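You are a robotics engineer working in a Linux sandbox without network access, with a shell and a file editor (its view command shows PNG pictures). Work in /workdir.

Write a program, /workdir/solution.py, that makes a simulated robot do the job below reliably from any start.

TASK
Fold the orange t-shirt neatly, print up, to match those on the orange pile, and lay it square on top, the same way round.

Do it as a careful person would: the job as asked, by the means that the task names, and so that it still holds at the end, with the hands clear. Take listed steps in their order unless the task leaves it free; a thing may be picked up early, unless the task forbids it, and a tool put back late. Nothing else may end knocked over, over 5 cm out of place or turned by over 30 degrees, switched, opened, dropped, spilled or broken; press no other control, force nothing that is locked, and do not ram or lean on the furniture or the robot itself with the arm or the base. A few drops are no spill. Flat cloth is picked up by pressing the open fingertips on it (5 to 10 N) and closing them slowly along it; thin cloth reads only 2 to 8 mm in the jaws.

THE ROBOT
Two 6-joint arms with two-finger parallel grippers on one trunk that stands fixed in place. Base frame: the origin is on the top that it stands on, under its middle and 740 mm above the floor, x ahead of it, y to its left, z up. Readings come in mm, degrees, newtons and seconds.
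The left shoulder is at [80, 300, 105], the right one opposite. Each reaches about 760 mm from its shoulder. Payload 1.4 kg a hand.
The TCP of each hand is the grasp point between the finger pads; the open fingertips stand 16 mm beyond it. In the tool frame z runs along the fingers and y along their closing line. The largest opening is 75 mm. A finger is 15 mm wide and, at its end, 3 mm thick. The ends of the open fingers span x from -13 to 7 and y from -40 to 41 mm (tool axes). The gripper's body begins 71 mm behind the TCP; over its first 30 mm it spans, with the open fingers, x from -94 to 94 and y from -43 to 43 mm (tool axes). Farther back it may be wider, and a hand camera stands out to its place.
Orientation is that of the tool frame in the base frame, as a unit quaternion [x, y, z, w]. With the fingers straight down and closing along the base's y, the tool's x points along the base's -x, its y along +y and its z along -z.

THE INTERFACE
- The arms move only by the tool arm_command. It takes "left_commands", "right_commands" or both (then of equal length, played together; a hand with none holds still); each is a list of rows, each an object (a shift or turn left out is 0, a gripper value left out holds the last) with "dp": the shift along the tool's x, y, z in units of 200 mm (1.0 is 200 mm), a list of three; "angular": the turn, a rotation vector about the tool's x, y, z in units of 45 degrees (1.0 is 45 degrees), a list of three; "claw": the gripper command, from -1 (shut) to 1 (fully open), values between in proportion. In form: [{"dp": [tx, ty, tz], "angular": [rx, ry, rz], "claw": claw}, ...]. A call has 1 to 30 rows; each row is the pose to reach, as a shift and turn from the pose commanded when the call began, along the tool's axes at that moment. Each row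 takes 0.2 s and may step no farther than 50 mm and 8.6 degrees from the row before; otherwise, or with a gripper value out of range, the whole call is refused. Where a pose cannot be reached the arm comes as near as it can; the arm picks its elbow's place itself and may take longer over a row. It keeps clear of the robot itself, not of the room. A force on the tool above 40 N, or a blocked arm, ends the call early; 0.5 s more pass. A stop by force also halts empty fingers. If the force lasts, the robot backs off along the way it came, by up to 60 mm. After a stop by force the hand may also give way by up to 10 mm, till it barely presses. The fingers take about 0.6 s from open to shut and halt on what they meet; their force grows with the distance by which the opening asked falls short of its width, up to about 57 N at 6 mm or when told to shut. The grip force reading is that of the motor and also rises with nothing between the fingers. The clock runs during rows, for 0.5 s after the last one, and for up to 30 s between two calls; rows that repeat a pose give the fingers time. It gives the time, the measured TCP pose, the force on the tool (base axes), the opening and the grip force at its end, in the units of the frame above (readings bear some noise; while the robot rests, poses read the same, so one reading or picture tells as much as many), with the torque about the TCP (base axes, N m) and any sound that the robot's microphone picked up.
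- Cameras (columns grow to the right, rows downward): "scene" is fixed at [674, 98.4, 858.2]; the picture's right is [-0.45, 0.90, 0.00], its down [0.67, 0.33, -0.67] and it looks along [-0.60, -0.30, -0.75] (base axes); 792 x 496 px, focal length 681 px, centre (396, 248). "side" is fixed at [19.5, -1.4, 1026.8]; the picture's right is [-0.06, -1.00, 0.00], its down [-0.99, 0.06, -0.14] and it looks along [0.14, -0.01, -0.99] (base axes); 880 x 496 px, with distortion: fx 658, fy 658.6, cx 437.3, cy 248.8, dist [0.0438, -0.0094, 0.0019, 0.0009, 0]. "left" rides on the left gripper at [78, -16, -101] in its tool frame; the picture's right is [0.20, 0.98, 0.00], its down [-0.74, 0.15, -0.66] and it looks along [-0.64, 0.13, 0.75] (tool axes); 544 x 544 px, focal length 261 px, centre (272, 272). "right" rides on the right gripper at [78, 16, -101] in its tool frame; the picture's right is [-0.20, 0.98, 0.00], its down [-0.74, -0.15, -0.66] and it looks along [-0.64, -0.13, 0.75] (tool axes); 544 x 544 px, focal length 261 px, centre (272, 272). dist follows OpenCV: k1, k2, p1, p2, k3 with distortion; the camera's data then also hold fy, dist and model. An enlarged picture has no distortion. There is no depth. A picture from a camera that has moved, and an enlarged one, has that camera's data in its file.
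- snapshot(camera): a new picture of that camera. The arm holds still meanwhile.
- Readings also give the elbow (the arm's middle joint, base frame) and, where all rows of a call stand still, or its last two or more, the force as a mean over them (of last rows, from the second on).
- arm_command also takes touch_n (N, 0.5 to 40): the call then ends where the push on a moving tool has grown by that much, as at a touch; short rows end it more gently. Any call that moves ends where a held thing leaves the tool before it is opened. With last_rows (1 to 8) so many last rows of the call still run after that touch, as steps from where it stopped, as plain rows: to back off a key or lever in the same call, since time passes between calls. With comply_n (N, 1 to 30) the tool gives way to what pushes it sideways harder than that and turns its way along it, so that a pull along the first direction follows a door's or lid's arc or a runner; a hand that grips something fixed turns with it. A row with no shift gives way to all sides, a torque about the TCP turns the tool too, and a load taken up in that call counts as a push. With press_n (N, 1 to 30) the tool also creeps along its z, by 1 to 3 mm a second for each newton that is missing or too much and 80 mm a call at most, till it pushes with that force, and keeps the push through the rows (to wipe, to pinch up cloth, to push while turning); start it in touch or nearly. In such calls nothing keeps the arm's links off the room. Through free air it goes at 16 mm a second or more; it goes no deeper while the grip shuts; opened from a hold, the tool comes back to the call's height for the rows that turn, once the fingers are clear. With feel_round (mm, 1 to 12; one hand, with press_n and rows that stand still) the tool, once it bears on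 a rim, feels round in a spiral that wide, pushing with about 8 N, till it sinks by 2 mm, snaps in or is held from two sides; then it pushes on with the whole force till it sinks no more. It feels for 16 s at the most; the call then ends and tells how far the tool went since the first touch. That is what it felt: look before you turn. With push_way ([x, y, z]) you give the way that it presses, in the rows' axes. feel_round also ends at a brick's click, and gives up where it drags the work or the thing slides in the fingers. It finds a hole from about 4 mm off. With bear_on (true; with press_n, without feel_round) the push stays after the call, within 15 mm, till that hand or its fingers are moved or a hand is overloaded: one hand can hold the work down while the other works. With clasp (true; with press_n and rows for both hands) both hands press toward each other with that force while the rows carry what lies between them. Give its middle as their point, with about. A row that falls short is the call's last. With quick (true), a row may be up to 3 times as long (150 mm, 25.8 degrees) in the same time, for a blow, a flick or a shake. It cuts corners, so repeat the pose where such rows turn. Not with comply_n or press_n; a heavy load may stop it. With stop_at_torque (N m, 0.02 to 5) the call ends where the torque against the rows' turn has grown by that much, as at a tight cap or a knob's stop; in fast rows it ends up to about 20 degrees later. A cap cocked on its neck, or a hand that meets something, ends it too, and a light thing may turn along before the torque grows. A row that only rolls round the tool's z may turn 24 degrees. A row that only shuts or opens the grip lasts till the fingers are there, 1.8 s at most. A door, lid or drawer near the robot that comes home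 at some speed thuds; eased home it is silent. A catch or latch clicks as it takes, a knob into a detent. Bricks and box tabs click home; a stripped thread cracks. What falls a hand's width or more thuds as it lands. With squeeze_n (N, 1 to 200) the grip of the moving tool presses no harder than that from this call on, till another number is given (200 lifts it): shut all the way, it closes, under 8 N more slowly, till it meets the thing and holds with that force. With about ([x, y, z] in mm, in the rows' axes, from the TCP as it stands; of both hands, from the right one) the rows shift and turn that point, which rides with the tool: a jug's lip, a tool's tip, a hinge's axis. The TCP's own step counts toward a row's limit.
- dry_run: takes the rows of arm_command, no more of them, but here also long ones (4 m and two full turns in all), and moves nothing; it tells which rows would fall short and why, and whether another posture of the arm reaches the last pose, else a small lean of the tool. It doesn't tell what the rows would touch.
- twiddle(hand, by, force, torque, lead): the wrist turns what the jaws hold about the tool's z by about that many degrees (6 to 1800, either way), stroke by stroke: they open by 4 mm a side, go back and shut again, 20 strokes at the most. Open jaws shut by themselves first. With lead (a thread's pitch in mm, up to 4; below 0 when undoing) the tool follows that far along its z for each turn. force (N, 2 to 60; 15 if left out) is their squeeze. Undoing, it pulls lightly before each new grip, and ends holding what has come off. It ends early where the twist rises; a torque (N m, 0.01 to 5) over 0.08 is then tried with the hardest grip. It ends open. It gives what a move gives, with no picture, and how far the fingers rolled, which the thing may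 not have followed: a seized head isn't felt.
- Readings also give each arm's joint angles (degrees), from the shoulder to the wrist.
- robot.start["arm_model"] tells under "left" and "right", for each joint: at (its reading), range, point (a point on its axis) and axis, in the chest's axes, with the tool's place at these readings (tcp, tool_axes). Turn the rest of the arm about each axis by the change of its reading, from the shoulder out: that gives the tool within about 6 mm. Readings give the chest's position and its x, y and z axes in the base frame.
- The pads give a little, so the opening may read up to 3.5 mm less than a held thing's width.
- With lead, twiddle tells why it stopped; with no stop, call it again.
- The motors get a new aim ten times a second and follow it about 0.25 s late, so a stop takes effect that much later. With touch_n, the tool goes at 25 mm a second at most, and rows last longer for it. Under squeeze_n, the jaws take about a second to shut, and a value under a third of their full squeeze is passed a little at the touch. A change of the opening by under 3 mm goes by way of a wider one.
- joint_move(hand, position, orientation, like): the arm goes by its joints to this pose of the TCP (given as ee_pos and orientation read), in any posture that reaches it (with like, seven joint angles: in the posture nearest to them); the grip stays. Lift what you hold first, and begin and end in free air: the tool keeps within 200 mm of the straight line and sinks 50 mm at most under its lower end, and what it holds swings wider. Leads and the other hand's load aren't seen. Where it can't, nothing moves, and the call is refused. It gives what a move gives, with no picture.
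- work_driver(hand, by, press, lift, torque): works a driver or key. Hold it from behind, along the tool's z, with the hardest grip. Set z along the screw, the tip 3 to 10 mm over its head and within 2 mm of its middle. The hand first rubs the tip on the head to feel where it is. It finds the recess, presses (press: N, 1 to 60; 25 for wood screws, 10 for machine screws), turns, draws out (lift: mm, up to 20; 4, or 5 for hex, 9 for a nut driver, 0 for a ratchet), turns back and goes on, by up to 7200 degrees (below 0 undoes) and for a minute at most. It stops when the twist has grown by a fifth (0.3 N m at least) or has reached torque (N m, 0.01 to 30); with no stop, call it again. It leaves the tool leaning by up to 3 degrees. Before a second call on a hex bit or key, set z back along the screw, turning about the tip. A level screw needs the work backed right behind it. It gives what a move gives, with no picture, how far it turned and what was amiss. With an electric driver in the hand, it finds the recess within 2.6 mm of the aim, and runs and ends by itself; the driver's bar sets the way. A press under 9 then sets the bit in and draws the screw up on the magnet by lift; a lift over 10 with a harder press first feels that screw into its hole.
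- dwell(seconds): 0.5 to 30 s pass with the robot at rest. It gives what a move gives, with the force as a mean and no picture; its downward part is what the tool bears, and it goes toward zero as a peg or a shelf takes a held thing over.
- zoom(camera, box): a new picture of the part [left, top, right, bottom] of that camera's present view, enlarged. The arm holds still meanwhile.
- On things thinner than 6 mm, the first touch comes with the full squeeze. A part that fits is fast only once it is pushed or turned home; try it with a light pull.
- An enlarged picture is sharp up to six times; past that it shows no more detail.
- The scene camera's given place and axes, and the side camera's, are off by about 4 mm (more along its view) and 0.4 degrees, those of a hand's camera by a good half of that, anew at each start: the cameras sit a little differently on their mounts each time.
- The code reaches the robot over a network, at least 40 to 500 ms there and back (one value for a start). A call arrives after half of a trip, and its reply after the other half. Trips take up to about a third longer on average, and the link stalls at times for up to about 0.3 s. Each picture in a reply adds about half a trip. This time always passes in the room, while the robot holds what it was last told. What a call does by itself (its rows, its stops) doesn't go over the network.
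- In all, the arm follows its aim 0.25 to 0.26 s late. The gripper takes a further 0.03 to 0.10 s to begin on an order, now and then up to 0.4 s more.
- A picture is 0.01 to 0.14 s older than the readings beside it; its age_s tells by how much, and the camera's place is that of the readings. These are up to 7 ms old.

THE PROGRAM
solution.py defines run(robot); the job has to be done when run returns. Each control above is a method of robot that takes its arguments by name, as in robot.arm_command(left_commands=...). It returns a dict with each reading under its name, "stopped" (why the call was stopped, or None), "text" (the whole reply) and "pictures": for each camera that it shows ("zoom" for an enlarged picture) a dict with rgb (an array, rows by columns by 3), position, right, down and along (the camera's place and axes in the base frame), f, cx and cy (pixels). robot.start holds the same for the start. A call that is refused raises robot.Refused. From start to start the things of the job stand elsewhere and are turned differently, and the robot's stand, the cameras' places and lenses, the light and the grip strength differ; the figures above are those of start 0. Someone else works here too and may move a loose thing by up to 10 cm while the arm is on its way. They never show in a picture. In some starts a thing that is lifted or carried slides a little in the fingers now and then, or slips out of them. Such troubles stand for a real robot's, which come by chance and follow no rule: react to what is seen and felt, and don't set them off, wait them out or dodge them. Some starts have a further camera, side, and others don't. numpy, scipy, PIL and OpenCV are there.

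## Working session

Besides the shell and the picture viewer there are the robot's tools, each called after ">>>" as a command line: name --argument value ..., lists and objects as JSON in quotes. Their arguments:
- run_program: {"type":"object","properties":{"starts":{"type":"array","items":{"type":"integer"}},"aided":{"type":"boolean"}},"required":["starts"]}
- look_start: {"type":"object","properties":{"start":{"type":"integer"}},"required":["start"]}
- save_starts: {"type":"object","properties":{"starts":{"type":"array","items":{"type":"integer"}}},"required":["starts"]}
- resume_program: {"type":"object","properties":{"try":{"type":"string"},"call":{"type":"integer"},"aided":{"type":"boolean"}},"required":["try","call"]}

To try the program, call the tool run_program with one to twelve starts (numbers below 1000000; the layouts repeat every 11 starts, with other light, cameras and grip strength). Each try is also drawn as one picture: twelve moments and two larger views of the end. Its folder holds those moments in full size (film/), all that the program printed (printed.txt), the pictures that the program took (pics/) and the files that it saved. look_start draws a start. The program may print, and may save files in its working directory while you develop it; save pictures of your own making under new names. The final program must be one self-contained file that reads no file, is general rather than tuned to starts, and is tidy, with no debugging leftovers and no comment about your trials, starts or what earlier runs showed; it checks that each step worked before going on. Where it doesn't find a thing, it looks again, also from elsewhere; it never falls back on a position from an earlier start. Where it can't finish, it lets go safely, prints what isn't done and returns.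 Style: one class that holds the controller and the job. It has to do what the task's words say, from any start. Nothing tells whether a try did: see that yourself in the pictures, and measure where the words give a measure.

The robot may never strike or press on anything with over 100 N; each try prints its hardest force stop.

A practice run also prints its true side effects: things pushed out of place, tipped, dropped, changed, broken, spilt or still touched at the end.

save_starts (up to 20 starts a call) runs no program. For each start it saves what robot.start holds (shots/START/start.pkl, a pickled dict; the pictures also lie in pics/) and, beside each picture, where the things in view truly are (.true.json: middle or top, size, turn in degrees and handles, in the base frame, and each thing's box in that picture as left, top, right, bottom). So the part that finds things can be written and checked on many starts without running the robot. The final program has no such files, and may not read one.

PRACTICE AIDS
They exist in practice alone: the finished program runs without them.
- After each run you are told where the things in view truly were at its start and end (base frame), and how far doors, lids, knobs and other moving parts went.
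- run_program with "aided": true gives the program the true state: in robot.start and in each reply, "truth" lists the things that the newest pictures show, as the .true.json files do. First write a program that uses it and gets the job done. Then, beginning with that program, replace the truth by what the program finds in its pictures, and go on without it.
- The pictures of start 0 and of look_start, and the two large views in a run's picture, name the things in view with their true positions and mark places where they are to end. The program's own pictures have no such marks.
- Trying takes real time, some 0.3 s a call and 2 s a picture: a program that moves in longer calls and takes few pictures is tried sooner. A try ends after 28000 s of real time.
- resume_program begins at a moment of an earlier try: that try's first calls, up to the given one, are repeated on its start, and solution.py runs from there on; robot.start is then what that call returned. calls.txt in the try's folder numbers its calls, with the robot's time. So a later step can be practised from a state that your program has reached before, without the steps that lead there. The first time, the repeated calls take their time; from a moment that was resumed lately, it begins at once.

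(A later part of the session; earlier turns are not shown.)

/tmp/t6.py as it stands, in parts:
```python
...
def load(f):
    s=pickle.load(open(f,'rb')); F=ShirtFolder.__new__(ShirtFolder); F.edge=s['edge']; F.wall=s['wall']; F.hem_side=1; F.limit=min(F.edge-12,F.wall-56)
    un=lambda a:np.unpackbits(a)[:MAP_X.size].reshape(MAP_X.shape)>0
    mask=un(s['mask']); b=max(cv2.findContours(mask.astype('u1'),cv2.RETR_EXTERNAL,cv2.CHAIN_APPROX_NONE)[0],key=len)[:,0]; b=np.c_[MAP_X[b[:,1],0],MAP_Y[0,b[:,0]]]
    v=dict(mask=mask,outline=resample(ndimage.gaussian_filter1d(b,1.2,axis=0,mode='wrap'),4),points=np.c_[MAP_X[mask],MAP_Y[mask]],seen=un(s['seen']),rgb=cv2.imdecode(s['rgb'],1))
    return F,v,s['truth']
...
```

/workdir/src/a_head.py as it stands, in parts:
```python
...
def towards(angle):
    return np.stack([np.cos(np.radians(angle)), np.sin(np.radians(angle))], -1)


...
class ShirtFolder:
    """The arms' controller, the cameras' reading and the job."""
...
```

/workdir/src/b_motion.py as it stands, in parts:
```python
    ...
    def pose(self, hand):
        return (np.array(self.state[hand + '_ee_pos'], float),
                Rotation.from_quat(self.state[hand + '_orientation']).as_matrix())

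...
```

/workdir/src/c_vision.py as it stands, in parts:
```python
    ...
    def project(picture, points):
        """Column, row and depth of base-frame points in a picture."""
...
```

View /workdir/v/m1.jpg

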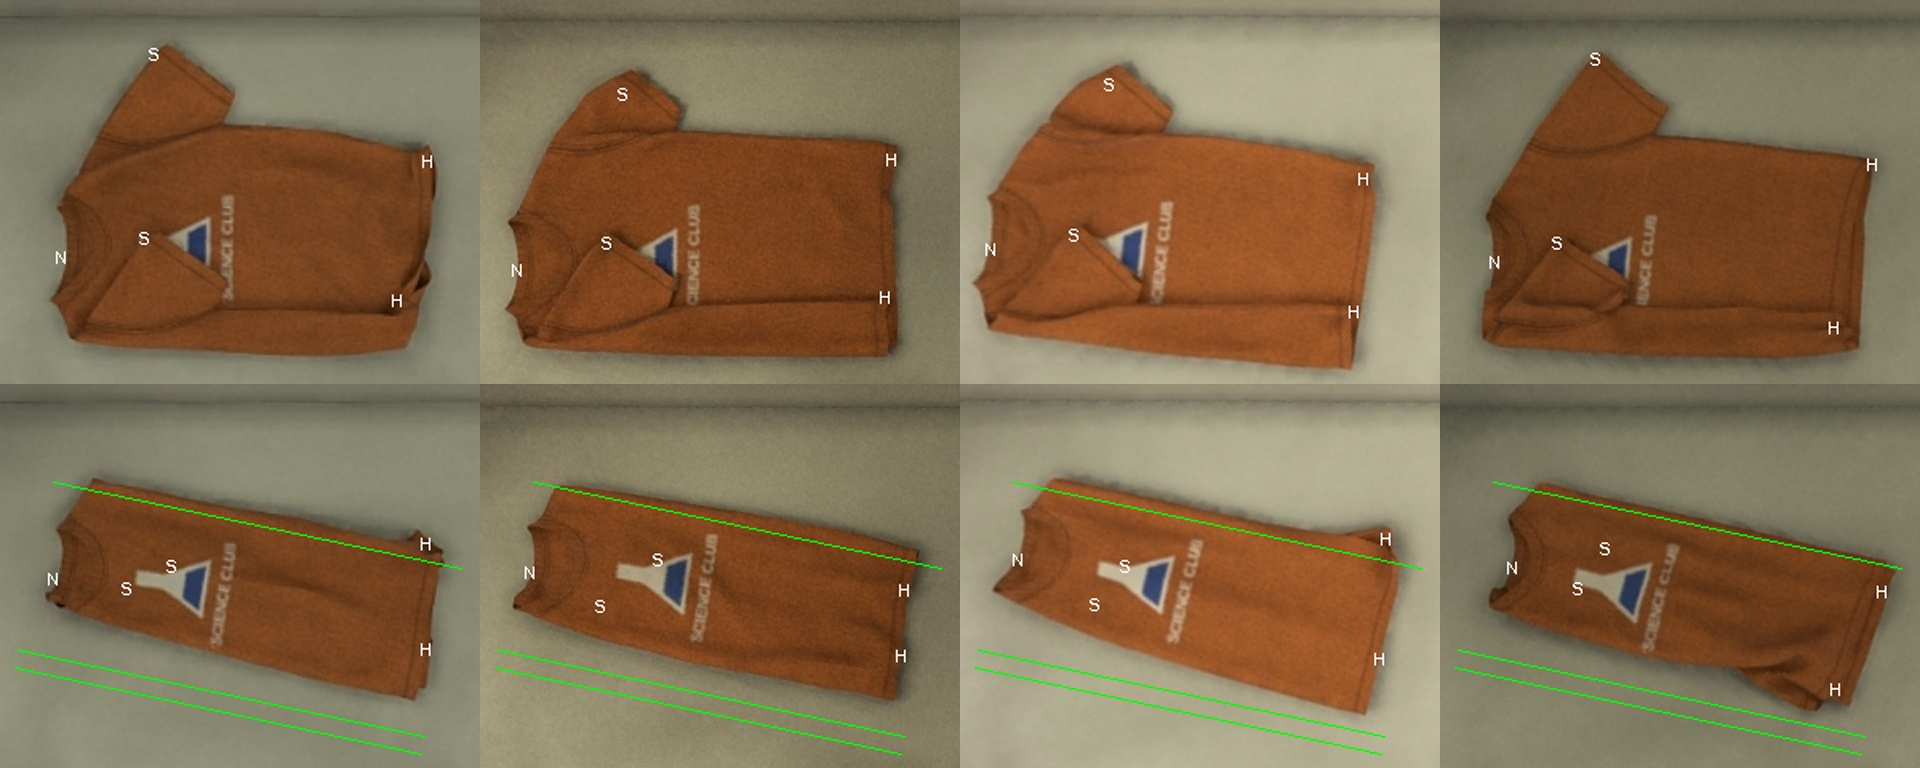

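View /workdir/v/m.jpg

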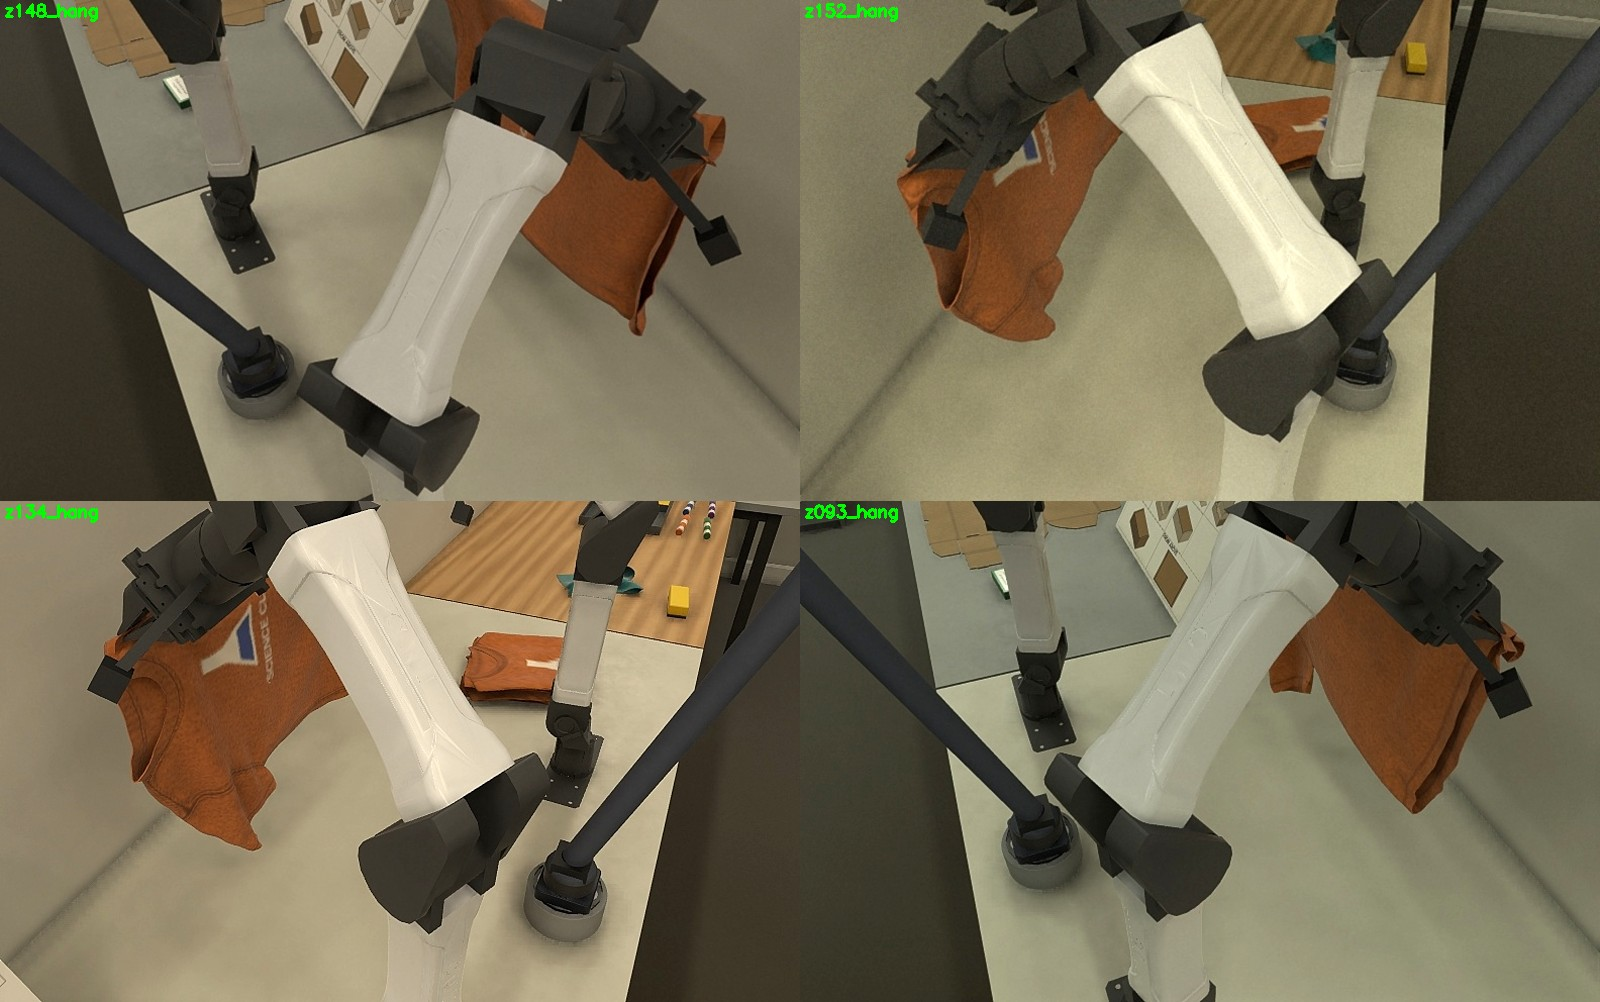

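```bash
cd /workdir; cat > /tmp/t25.py <<'E'
exec(open('/tmp/t6.py').read().split("if __name__")[0])
np.set_printoptions(precision=1,suppress=True,legacy='1.25',linewidth=200)
F=ShirtFolder.__new__(ShirtFolder)
def local(pose,P): return (P-pose[:2])@towards(pose[2]+np.array([0,90])).T
ims=[]
for f in sorted(glob.glob('/workdir/runs/01[123]_start*/h_before.pkl')):
    d=pickle.load(open(f,'rb')); p=d['p']; T=d['pile']; pose=np.r_[T['centre'][:2],T['yaw']+90]
    a,b=np.meshgrid(np.arange(170,-170,-1.),np.arange(170,-170,-1.),indexing='ij')
    P=pose[:2]+a[...,None]*towards(pose[2])+b[...,None]*towards(pose[2]+90)
    u,v,_=F.project(p,np.dstack([P,np.full_like(a,41)]))
    im=cv2.remap(np.ascontiguousarray(p['rgb']),u.astype('f4')-.5,v.astype('f4')-.5,cv2.INTER_LINEAR)
    r,g,bl=np.moveaxis(im.astype(float),-1,0); blue=(bl>1.3*r)&(bl>1.15*g)&(np.abs(b)<80)&(a<20)&(a>-140)
    print(f[14:26],np.array(p['position']),d['pose'][0],'blue',blue.sum(),np.array([a[blue].mean(),b[blue].mean()]))
    im=im[...,::-1].copy(); cv2.rectangle(im,(170-107,170-122),(170+107,170+122),(0,255,0),1); ims.append(im)
while len(ims)%9: ims.append(0*im)
cv2.imwrite('/workdir/v/m.jpg',cv2.resize(np.vstack([np.hstack(ims[i:i+9]) for i in range(0,len(ims),9)]),None,fx=.62,fy=.62,interpolation=cv2.INTER_AREA))
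E
python3 /tmp/t25.py
```

```text
011_start0/h [182.1 513.3 377. ] [144.5 549.8 259.1] blue 719 [-60.1  -0.6]
011_start1/h [  92.5 -495.7  377.2] [  41.5 -517.8  262.4] blue 653 [-60.4   9.1]
011_start10/ [ 158.3 -525.2  376.8] [ 115.5 -557.7  260.3] blue 749 [-95.6 -18.5]
011_start11/ [181.8 511.8 378.6] [143.3 549.8 260.6] blue 740 [-64.1  -2.8]
011_start2/h [ 103.5 -540.5  379.2] [  54.5 -564.4  263.3] blue 722 [-57.7  11.8]
011_start3/h [ 159.1 -578.2  416.7] [ 116.  -610.7  300.5] blue 771 [-64.  -11.4]
011_start4/h [189.9 429.1 411.1] [168.8 492.5 299.2] blue 758 [-67.5  12.1]
011_start5/h [ 156.7 -525.5  376.5] [ 113.4 -558.8  260.6] blue 771 [-61.7   3.9]
011_start6/h [ 177.9 -518.   376.6] [ 137.6 -552.9  260.3] blue 711 [-97.9 -11.7]
011_start7/h [ 203.7 -506.7  374.8] [ 169.  -544.2  257.7] blue 781 [-92.1 -26.7]
011_start8/h [ 153.3 -473.5  376.8] [ 112.4 -512.6  261.8] blue 678 [-90.1  -0.3]
011_start9/h [  89.9 -546.   378.9] [  40.2 -566.5  263.2] blue 758 [-50.9  19.6]
012_start11/ [182.2 512.1 378.8] [143.8 549.9 261.1] blue 750 [-63.4  -2.5]
012_start12/ [  92.  -494.9  376.8] [  42.  -518.8  262. ] blue 781 [-58.9  10.8]
012_start13/ [ 104.4 -541.3  377.1] [  56.1 -563.2  260.4] blue 767 [-56.3  11.4]
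012_start14/ [ 160.  -576.4  415.6] [ 115.7 -609.6  300.2] blue 766 [-62.4 -10.7]
012_start15/ [191.2 429.5 410.3] [169.3 492.8 299.5] blue 695 [-69.   13.1]
012_start16/ [ 144.1 -461.3  411. ] [ 103.6 -514.5  300.9] blue 628 [-58.2   8.5]
012_start17/ [ 176.4 -520.2  376.8] [ 137.3 -553.5  259.9] blue 751 [-96.8 -14.4]
012_start18/ [ 175.6 -443.3  409. ] [ 147.9 -499.6  296.4] blue 734 [-96.6 -29.1]
012_start19/ [ 154.5 -473.4  375.9] [ 113.1 -511.8  260.6] blue 821 [-89.8   4.2]
012_start20/ [  92.8 -543.7  376.4] [  41.8 -563.6  261.2] blue 746 [-52.5  19. ]
012_start21/ [ 211.  -432.6  396.1] [ 156.8 -493.9  297.3] blue 738 [-91.  -21.9]
012_start22/ [181.7 512.5 378.1] [142.8 549.2 259.7] blue 713 [-62.4   1.8]
013_start11/ [182.  512.4 379.1] [143.4 550.1 261.2] blue 745 [-63.3  -2.4]
013_start12/ [  92.5 -493.4  375.9] [  42.5 -517.2  261. ] blue 784 [-58.8  10.6]
013_start13/ [ 103.7 -541.1  376.3] [  55.7 -562.7  260.1] blue 768 [-56.3  11.7]
013_start14/ [ 159.7 -578.2  413. ] [ 115.7 -609.9  296.9] blue 767 [-62.4 -10.8]
013_start15/ [191.  429.4 411.2] [169.3 493.2 300.6] blue 696 [-69.  13.]
013_start16/ [ 143.5 -460.9  411.2] [ 103.9 -514.1  302. ] blue 627 [-58.2   8.4]
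013_start17/ [ 175.7 -520.   376.9] [ 136.8 -553.6  258.5] blue 748 [-97.  -14.1]
013_start18/ [ 175.8 -443.1  408.8] [ 148.3 -499.8  295.8] blue 741 [-96.5 -29.2]
013_start19/ [ 154.1 -473.3  376.1] [ 112.7 -511.4  260.6] blue 815 [-89.5   3.9]
013_start20/ [  92.9 -543.1  376.8] [  41.8 -563.5  261.3] blue 745 [-52.   19.1]
013_start21/ [ 210.9 -431.2  395.8] [ 156.9 -493.3  297.5] blue 741 [-91.1 -21.6]
013_start22/ [182.3 513.5 377.8] [143.3 549.8 260.1] blue 712 [-62.2   1.8]
```

View /workdir/v/m.jpg

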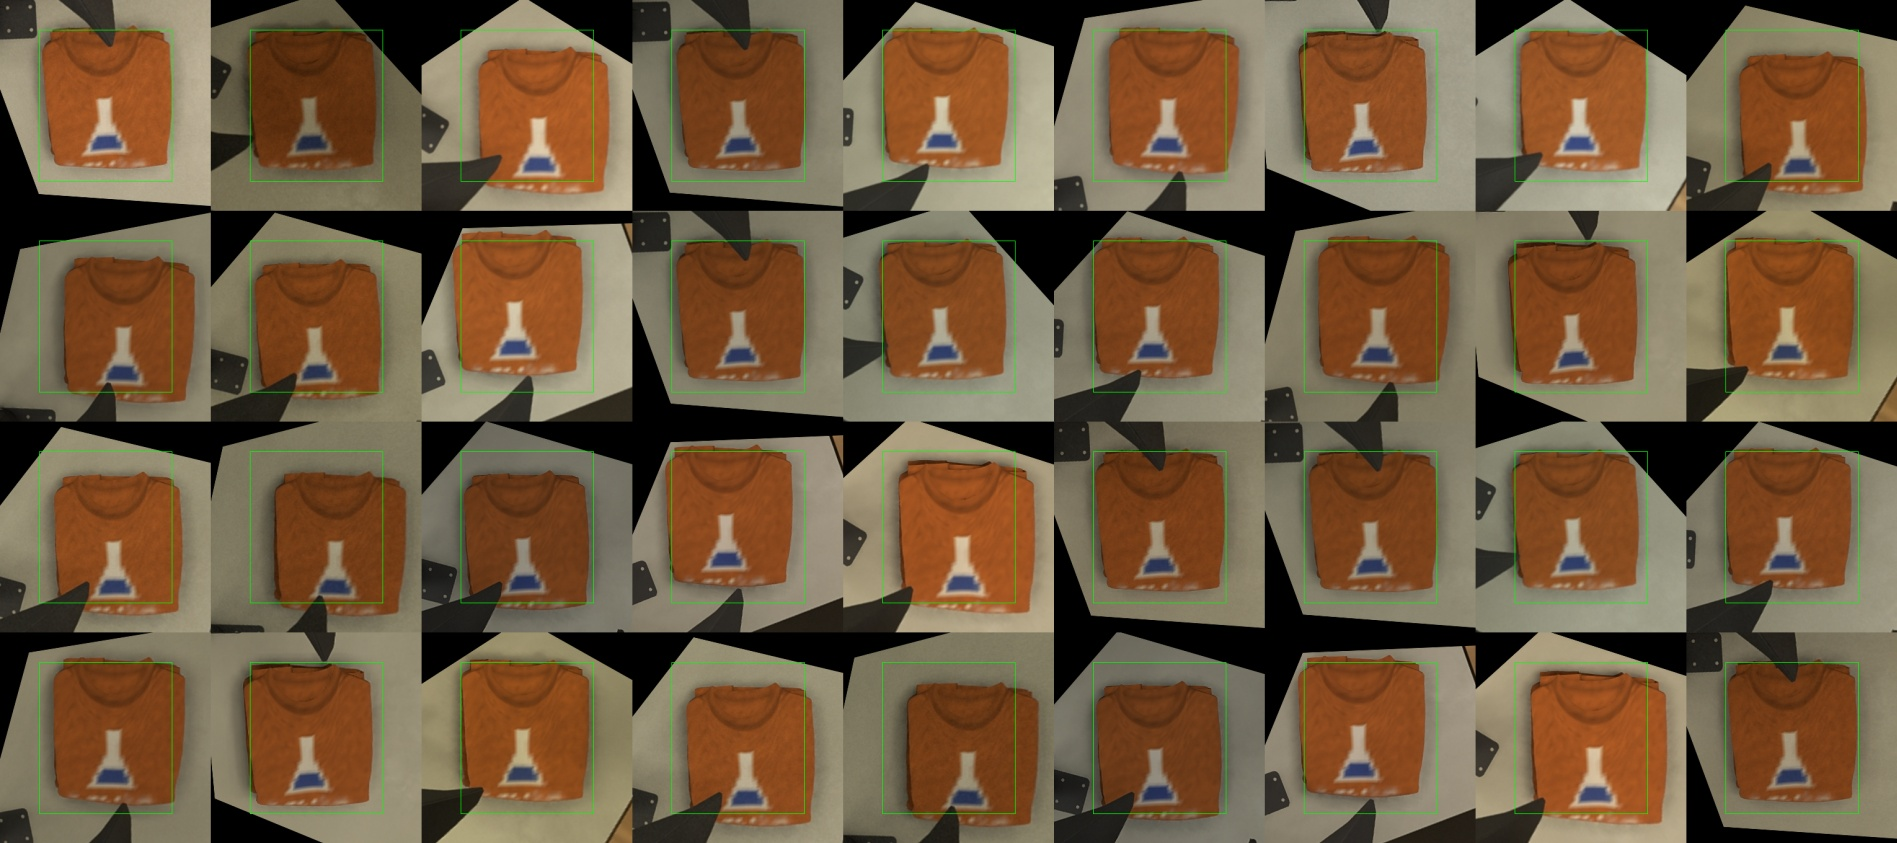

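```bash
cd /workdir; wc -l src/*; cat src/a_head.py src/b_motion.py
```

```text
  125 src/a_head.py
  250 src/b_motion.py
  219 src/c_vision.py
  370 src/d_job.py
   94 src/z_dev.py
 1058 total
"""Fold the orange t-shirt like those on its pile and lay it square on top.

Lengths are in mm and angles in degrees, in the robot's base frame.
"""
from itertools import product

import cv2
import numpy as np
from scipy import ndimage, optimize
from scipy.spatial.distance import cdist
from scipy.spatial.transform import Rotation, Slerp

HANDS = ('left', 'right')
SIDE = {'left': 1, 'right': -1}
OTHER = {'left': 'right', 'right': 'left'}
BASE = {hand: np.array([60., 300 * SIDE[hand], 105]) for hand in HANDS}
UP = np.array([0., 0, 1])
UPPER_ARM, FOREARM, WRIST, ELBOW_BEND = 264.1, 252.2, 74.2, 13.75
JOINT_LOW = np.array([-145, -84, 44, -85, -85, -115])
JOINT_HIGH = np.array([145, 114, 171, 85, 85, 115])
JAW = 45

# The top view: a map of the table with x upward and y to the left.
CELL = 2.
MAP_X, MAP_Y = np.meshgrid(np.arange(680, -200, -CELL), np.arange(860, -860, -CELL), indexing='ij')

# Half the shirt's pattern, as (across from its middle, down from the top of the collar).
COLLAR, SHOULDER, SLEEVE_TIP, CUFF, ARMPIT, HEM = map(np.array, (
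    (52., 0), (148., 45), (260., 135), (199., 218), (166., 196), (166., 474)))
PATTERN = np.array([(0, 13), (30, 10), COLLAR, (60, 12), SHOULDER, (206, 85),
                    SLEEVE_TIP, CUFF, ARMPIT, HEM, (0, HEM[1])])
FOLDED_WIDTH, FOLDED_LENGTH = 215., 244.
PIVOT = 60  # A packet that is drawn by a corner turns about a point this far behind its middle.


def wrap(angle, period=360):
    return (angle + period / 2) % period - period / 2


def unit(vector):
    return vector / max(np.linalg.norm(vector), 1e-9)


def heading(vector):
    return np.degrees(np.arctan2(vector[..., 1], vector[..., 0]))


def towards(angle):
    return np.stack([np.cos(np.radians(angle)), np.sin(np.radians(angle))], -1)


def resample(line, step):
    """Points at even steps along a polyline."""
    along = np.r_[0, np.cumsum(np.linalg.norm(np.diff(line, axis=0), axis=1))]
    at = np.arange(0, along[-1], step)
    return np.stack([np.interp(at, along, line[:, k]) for k in range(line.shape[1])], 1)


def tool_axes(yaw, lean):
    """Tool frames: fingers down, back of the hand to `yaw`, then tipped towards the vector `lean`."""
    yaw, lean = np.radians(yaw), np.radians(lean)
    tip = Rotation.from_rotvec(np.c_[lean[:, 1], -lean[:, 0], 0 * yaw])
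    return (tip * Rotation.from_rotvec(yaw[:, None] * UP)).as_matrix() @ np.diag([-1., 1, -1])


def solve_arm(hand, at, axes):
    """For tool poses: whether the joints allow each, and balls (x, y, z, radius) that cover the arm."""
    def dot(a, b):
        return (a * b).sum(-1)

    def on_tool(*point):
        return at + axes @ np.array(point, float)

    wrist = on_tool(-44, 0, -166)
    swing = heading(wrist - BASE[hand])
    out = np.c_[towards(swing), 0 * swing]
    across = np.cross(UP, out)
    fingers = axes[:, :, 2]
    pitch = np.arctan2(dot(fingers, out), -fingers[:, 2])
    front = out * np.cos(pitch)[:, None] + UP * np.sin(pitch)[:, None]
    knuckle = wrist + WRIST * np.cross(front, across)
    shoulder = BASE[hand] + 20 * out
    far, high = dot(knuckle - shoulder, out), (knuckle - shoulder)[:, 2]
    cosine = (far ** 2 + high ** 2 - UPPER_ARM ** 2 - FOREARM ** 2) / (2 * UPPER_ARM * FOREARM)
    bend = np.arccos(np.clip(cosine, -1, 1))
    lift = np.arctan2(far, high) - np.arctan2(FOREARM * np.sin(bend), UPPER_ARM + FOREARM * np.cos(bend))
    roll = np.arctan2(dot(np.cross(-front, axes[:, :, 0]), fingers), dot(-front, axes[:, :, 0]))
    joints = np.c_[swing, np.degrees(lift), np.degrees(bend) + ELBOW_BEND,
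                   wrap(180 - np.degrees(pitch + lift + bend) - ELBOW_BEND),
                   np.degrees(np.arcsin(np.clip(dot(fingers, across), -1, 1))), np.degrees(roll)]
    allowed = ((joints > JOINT_LOW) & (joints < JOINT_HIGH)).all(1)
    elbow = shoulder + UPPER_ARM * (out * np.sin(lift)[:, None] + UP * np.cos(lift)[:, None])
    parts = [(shoulder, elbow, 5, 42), (elbow, knuckle, 6, 42), (wrist, wrist + 75 * front, 2, 35),
             (wrist, on_tool(-44, 0, -105), 2, 36),
             (on_tool(-75, -28, -80), on_tool(-75, 28, -80), 2, 22),
             (on_tool(-10, -28, -65), on_tool(-10, 28, -65), 2, 22),
             (on_tool(25, 0, -110), on_tool(80, -16 * SIDE[hand], -101), 2, 20),
             (on_tool(-12, 0, -25), on_tool(-3, 0, 5), 2, 18)]
    balls = [np.c_[a + (b - a) * k, np.full(len(at), radius)]
             for a, b, count, radius in parts for k in np.linspace(0, 1, count)]
    return allowed, np.stack(balls, 1)


def arm_gaps(left, right):
    """The gap between the arms for each pairing of their postures, given as balls."""
    left, right = left[:, 2:], right[:, 2:]
    gaps = cdist(left[..., :3].reshape(-1, 3), right[..., :3].reshape(-1, 3))
    gaps -= left[..., 3].reshape(-1, 1)
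    gaps -= right[..., 3].ravel()
    return gaps.reshape(left.shape[:2] + right.shape[:2]).min((1, 3))


class ShirtFolder:
    """The arms' controller, the cameras' reading and the job."""

    def __init__(self, robot):
        self.robot = robot
        self.state = robot.start
        self.cameras = [name for name in ('side', 'scene') if name in robot.start['pictures']]
        self.sent, self.aim = {}, {hand: np.full(7, 75.) for hand in HANDS}
        self.adopt_readings()
        self.wall = self.edge = self.limit = np.inf
        self.hem_side = self.pile_side = -1
        self.rest_joints = {}

    # ------------------------------------------------------------------ moving

    def pose(self, hand):
        return (np.array(self.state[hand + '_ee_pos'], float),
                Rotation.from_quat(self.state[hand + '_orientation']).as_matrix())

    def free(self, hand, at, axes):
        """Which tool poses are in reach and clear of the wall, the table, the camera pole and the arm itself."""
        allowed, balls = solve_arm(hand, at, axes)
        x, y, z, radius = np.moveaxis(balls, -1, 0)
        foot = np.sqrt((x - BASE[hand][0]) ** 2 + (y - BASE[hand][1]) ** 2 + np.maximum(z - 150, 0) ** 2) - radius
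        camera = np.linalg.norm(balls[:, :5, :3] - balls[:, -3:-2, :3], axis=2) - radius[:, :5] - radius[:, -3:-2]
        return (allowed & ((x + radius).max(1) < self.wall - 14) & ((np.hypot(x, y) - radius).min(1) > 32)
                & (foot[:, -8:].min(1) > 64) & (camera.min(1) > 20)
                & ((z - radius)[:, :-2].min(1) > np.minimum(at[:, 2] - 10, 12)))

    def postures(self, hand, aims):
        """Tool frames for aims (x, y, z, yaw, lean x, lean y), each tipped no more than it must be."""
        tips = np.r_[np.arange(0, 130, 1.5), np.arange(-1.5, -40, -1.5)]
        every = np.repeat(aims, len(tips), 0)
        lean = every[:, 4:6] + np.tile(tips, len(aims))[:, None] * towards(heading(every[:, :3] - BASE[hand]))
        axes = tool_axes(every[:, 3], lean)
        good = self.free(hand, every[:, :3], axes).reshape(len(aims), -1)
        if not good.any(1).all():
            raise RuntimeError(f'the {hand} hand cannot reach {np.round(aims[np.argmin(good.any(1))])}')
        least = np.argmin(np.where(good, np.abs(tips), np.inf), 1)
        return axes.reshape(len(aims), -1, 3, 3)[np.arange(len(aims)), least]

    def plan(self, legs, step=48, turn=8.3):
        """Poses, row by row, for straight legs. A leg gives each hand its new at, yaw, lean or jaw."""
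        hands = [hand for hand in HANDS if any(hand in leg for leg in legs)]
        aim = {hand: self.aim[hand] for hand in hands}
        path = {hand: [(*self.sent[hand], 0)] for hand in hands}
        knots = np.linspace(0, 1, 13)
        for leg in legs:
            lines, cost = {}, np.zeros(len(knots) - 1)
            for hand in hands:
                goal, end = leg.get(hand, {}), aim[hand].copy()
                end[:3] = goal.get('at', end[:3] + goal.get('by', 0))
                end[3] = goal.get('yaw', end[3])
                end[4:6] = goal.get('lean', end[4:6])
                end[6] = goal.get('jaw', end[6])
                aims = aim[hand] + knots[:, None] * (end - aim[hand])
                frames = Rotation.from_matrix([path[hand][-1][1], *self.postures(hand, aims[1:])])
                cost = np.maximum(cost, np.degrees((frames[:-1].inv() * frames[1:]).magnitude()) / turn)
                cost = np.maximum(cost, np.linalg.norm(aims[1, :3] - aims[0, :3]) / leg.get('step', step))
                lines[hand] = aim[hand], end, Slerp(knots, frames)
                aim[hand] = end
            spent = np.r_[0, np.cumsum(cost + 1e-6)]
            count = max(int(np.ceil(spent[-1] - 1e-3)), leg.get('rows', 1))
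            for share in np.interp(np.arange(1, count + 1) / count * spent[-1], spent, knots):
                for hand, (begin, end, frames) in lines.items():
                    now = begin + share * (end - begin)
                    path[hand].append((now[:3], frames(share).as_matrix(), now[6] if leg.get('slowly') else end[6]))
        return {hand: rows[1:] for hand, rows in path.items()}, aim

    def commands(self, path):
        """Poses as rows relative to the poses last commanded."""
        rows = {}
        for hand, poses in path.items():
            at, axes = self.sent[hand]
            rows[hand + '_commands'] = [
                {'dp': (axes.T @ (to - at) / 200).tolist(),
                 'angular': (np.degrees(Rotation.from_matrix(axes.T @ frame).as_rotvec()) / 45).tolist(),
                 'claw': float(jaw / 37.5 - 1)} for to, frame, jaw in poses]
        return rows

    def move(self, *legs, quick=False):
        """Play the legs; raises RuntimeError where the arms did not get to the end."""
        path, aim = self.plan(legs, 140, 25) if quick else self.plan(legs)
        for first in range(0, len(next(iter(path.values()))), 30):
            part = {hand: poses[first:first + 30] for hand, poses in path.items()}
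            self.state = self.robot.arm_command(**self.commands(part), **({'quick': True} if quick else {}))
            self.sent.update({hand: poses[-1][:2] for hand, poses in part.items()})
            lag = max(np.linalg.norm(self.pose(hand)[0] - self.sent[hand][0]) for hand in part)
            if self.state['stopped'] or 'out of reach' in self.state['text'] or lag > 60:
                self.adopt_readings()
                raise RuntimeError(f"a move ended early ({self.state['stopped'] or 'it fell short'})")
        self.aim.update(aim)

    def adopt_readings(self):
        """Take the measured poses for the commanded ones, as after a stop."""
        for hand in HANDS:
            at, axes = self.sent[hand] = self.pose(hand)
            lean = np.degrees(np.arccos(np.clip(-axes[2, 2], -1, 1))) * unit(axes[:2, 2])
            back = tool_axes(np.zeros(1), lean[None])[0].T @ axes[:, 0]
            outward = self.outward(hand, at)
            yaw = outward + wrap(-heading(back) - outward)
            self.aim[hand] = np.r_[at, yaw, lean, self.aim[hand][6]]

    def passable(self, *legs):
        """Whether the arms could play these legs without meeting each other."""
        try:
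            path, _ = self.plan(legs)
        except RuntimeError:
            return False
        rows = len(next(iter(path.values())))
        some = np.unique(np.linspace(0, rows - 1, 30).round().astype(int))
        reply = self.robot.dry_run(**self.commands({hand: [poses[k] for k in some] for hand, poses in path.items()}))
        return 'short' not in reply['text']

    @staticmethod
    def outward(hand, at):
        return heading(np.asarray(at[:2]) - BASE[hand][:2])

    @staticmethod
    def ahead(at):
        """The place, or one before it from where a hand gets round its own foot."""
        return np.maximum(at, [240, -np.inf, 0])

    def resting(self, hand):
        """A place from where the arm hides little of the table."""
        at = [320, 345 * SIDE[hand], 360]
        return {'at': at, 'yaw': self.outward(hand, at), 'lean': 0, 'jaw': JAW}

    def travel(self, *legs):
        """Play the legs with the hands together or in turn, whichever keeps them apart; false where neither does."""
        in_turn = [[{hand: leg[hand]} for leg in legs] for hand in legs[0]]
        for way in (legs, sum(in_turn, []), sum(in_turn[::-1], [])):
            if self.passable(*way):
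                self.move(*way)
                return True
        return False

    def release(self, hands=HANDS, rest=True):
        """Open the fingers, draw them up out of the cloth and go to rest."""
        self.move({**{hand: {'by': UP, 'jaw': JAW} for hand in hands}, 'rows': 3}, {hand: {'by': 55 * UP} for hand in hands})
        legs = [{hand: {'at': self.ahead(self.aim[hand][:3] + 50 * UP)} for hand in hands}]
        if rest:
            legs += [{hand: {'at': [max(self.aim[hand][0], 270), max(SIDE[hand] * self.aim[hand][1], -150) * SIDE[hand], 280],
                             'lean': 0} for hand in hands},
                     {hand: self.resting(hand) for hand in hands}]
        if not self.travel(*legs):
            self.recover()

    def recover(self):
        """Set down what is held, open both hands and bring them to rest by their joints."""
        holding = [hand for hand in HANDS if self.aim[hand][6] < 10 and self.aim[hand][2] > 150]
        down = {hand: {'at': [300, 140 * SIDE[hand], 130], 'yaw': -35 * SIDE[hand], 'lean': 0} for hand in holding}
        for legs in ([down] if down else [], [{**{hand: {'jaw': JAW} for hand in HANDS}, 'rows': 3}],
                     [{hand: {'by': max(200 - self.aim[hand][2], 0) * UP} for hand in HANDS}]):
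            try:
                if legs:
                    self.move(*legs)
            except RuntimeError:
                pass
        for hand in sorted(HANDS, key=lambda h: -SIDE[h] * self.aim[h][1]):
            rest = self.resting(hand)
            aim = np.r_[rest['at'], rest['yaw'], 0, 0, JAW]
            axes = self.postures(hand, aim[None])[0]
            self.state = self.robot.joint_move(hand=hand, position=rest['at'], like=self.rest_joints[hand],
                                               orientation=Rotation.from_matrix(axes).as_quat().tolist())
            self.aim[hand], self.sent[hand] = aim, (aim[:3], axes)

    # ---------------------------------------------------------------- pinching

    def pinch_poses(self, hand, spot, inward, height=0, play=25, jaw=JAW):
        """Ways to set both fingertips at `spot`, closing across the direction `inward`, as (cost, goal)."""
        back, skew, tip = (grid.ravel() for grid in np.meshgrid(
            [180, 0], play * np.arange(-2.4, 2.5, .4), np.arange(-25, 36, 5.), indexing='ij'))
        outward = self.outward(hand, spot)
        yaw = outward + wrap(inward + back + skew - outward)
        lean = tip[:, None] * towards(yaw)
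        axes = tool_axes(yaw, lean)
        at = np.r_[spot, height] - 16 * axes[:, :, 2] * [1, 1, 0]
        good = self.free(hand, at + 5 * UP, axes) & self.free(hand, at + 85 * UP, axes) & (np.abs(yaw - outward) < 110)
        cost = (skew / play) ** 2 + (tip / 25) ** 2 + ((yaw - outward) / 110) ** 2
        return [(cost[k], {'at': at[k] + 70 * UP, 'yaw': yaw[k], 'lean': lean[k], 'jaw': jaw}) for k in np.flatnonzero(good)]

    def best_pair(self, ways, drops=(0,)):
        """From the hands' (cost, goal) lists, the cheapest goals that keep the arms apart: (cost, goals)."""
        ways = {hand: sorted(options, key=lambda way: way[0])[:90] for hand, options in ways.items()}
        if not all(ways.values()):
            return np.inf, None

        def balls(hand, drop):
            if hand not in ways:
                return solve_arm(hand, *(part[None] for part in self.sent[hand]))[1]
            at, yaw, lean = (np.array([goal[key] for _, goal in ways[hand]]) for key in ('at', 'yaw', 'lean'))
            return solve_arm(hand, at - drop * UP, tool_axes(yaw, lean))[1]

        gaps = np.min([arm_gaps(balls('left', drop), balls('right', drop)) for drop in drops], 0)
        costs = np.add.outer(*([cost for cost, _ in ways.get(hand, [(0, None)])] for hand in HANDS))
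        costs = costs + np.exp((36 - gaps) / 12)
        best = np.unravel_index(np.argmin(costs), costs.shape)
        return costs[best], {hand: ways[hand][k][1] for hand, k in zip(HANDS, best) if hand in ways}

    def keep_apart(self, stops):
        """Legs through stops of {hand: (at, yaw)}, with the hands turned and tipped so that the arms stay apart."""
        change = np.array(list(product((-10, 0, 10), *[(-21, -12, -5, 0, 5, 12, 21)] * 2)))
        last, legs = {hand: np.r_[0, self.aim[hand][4:6]] for hand in HANDS}, []
        for stop in stops:
            ways = {}
            for hand, (at, yaw) in stop.items():
                new = last[hand] + change
                good = self.free(hand, np.tile(at, (len(new), 1)), tool_axes(yaw + new[:, 0], new[:, 1:]))
                cost = (change ** 2).sum(1) / 900 + (new ** 2) @ [1 / 400, 1 / 3600, 1 / 3600]
                ways[hand] = [(cost[k], {'at': at, 'yaw': yaw + new[k, 0], 'lean': new[k, 1:]}) for k in np.flatnonzero(good)]
            goals = self.best_pair(ways)[1]
            if not goals:
                raise RuntimeError('the arms cannot pass each other')
            last = {hand: np.r_[goal['yaw'] - stop[hand][1], goal['lean']] for hand, goal in goals.items()}
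            legs.append(goals)
        return legs

    def hover(self, goals):
        """Bring open hands to their goals from above; false where there is no way."""
        above = {hand: {**goal, 'at': self.ahead(goal['at'] + 40 * UP)} for hand, goal in goals.items()}
        return self.travel(above, goals)

    def pinch(self, goals, height=0, lift=45 * UP):
        """From their goals, press the open fingertips on the cloth, close them slowly along it and lift a little."""
        spots, depths = {}, {}
        for hand, goal in goals.items():
            spots[hand] = np.r_[goal['at'][:2] - .7 * (self.pose(hand)[0] - self.sent[hand][0])[:2], height + 20]
            depths[hand] = (np.sum((spots[hand] - BASE[hand])[:2] ** 2) + 230 ** 2) / 1e4

        def pressed(rise, **goal):
            return {hand: {'at': at + (rise - depths[hand]) * UP, **goal} for hand, at in spots.items()}

        self.move({hand: {'at': at + 8 * UP} for hand, at in spots.items()},
                  {**pressed(2), 'step': 15}, pressed(1.6),
                  {**pressed(.6, jaw=0), 'rows': 5, 'slowly': True}, {**pressed(0), 'rows': 3},
                  {hand: {'at': at + 5 * UP} for hand, at in spots.items()},
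                  {**{hand: {'at': at + lift} for hand, at in spots.items()}, 'step': 30})
        return all(self.holds(hand) for hand in goals)

    def holds(self, hand):
        return self.aim[hand][6] < 10 and self.state[hand + '_grip_width'] > .8

    def pinch_any(self, *choices, height=0, lift=45 * UP, **options):
        """Pinch by the best of some choices of {hand: (spot, inward)}; gives the one that holds, or None."""
        found = []
        for grips in choices:
            cost, goals = self.best_pair({hand: self.pinch_poses(hand, *grip, height, **options)
                                          for hand, grip in grips.items()}, (-15, 65))
            found.append((cost, cost - sum(SIDE[hand] * spot[1] for hand, (spot, _) in grips.items()) / 100, goals, grips))
        for cost, _, goals, grips in sorted(found, key=lambda way: way[1]):
            if cost < 20 and self.hover(goals):
                if self.pinch(goals, height, lift):
                    return grips
                self.release(list(goals))
                break
        return None

    def rolled(self, hand, at, yaw, most=103):
        """The yaw nearest to the one asked that the wrist allows here."""
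        outward = self.outward(hand, at)
        return np.clip(yaw, outward - most, outward + most)
```

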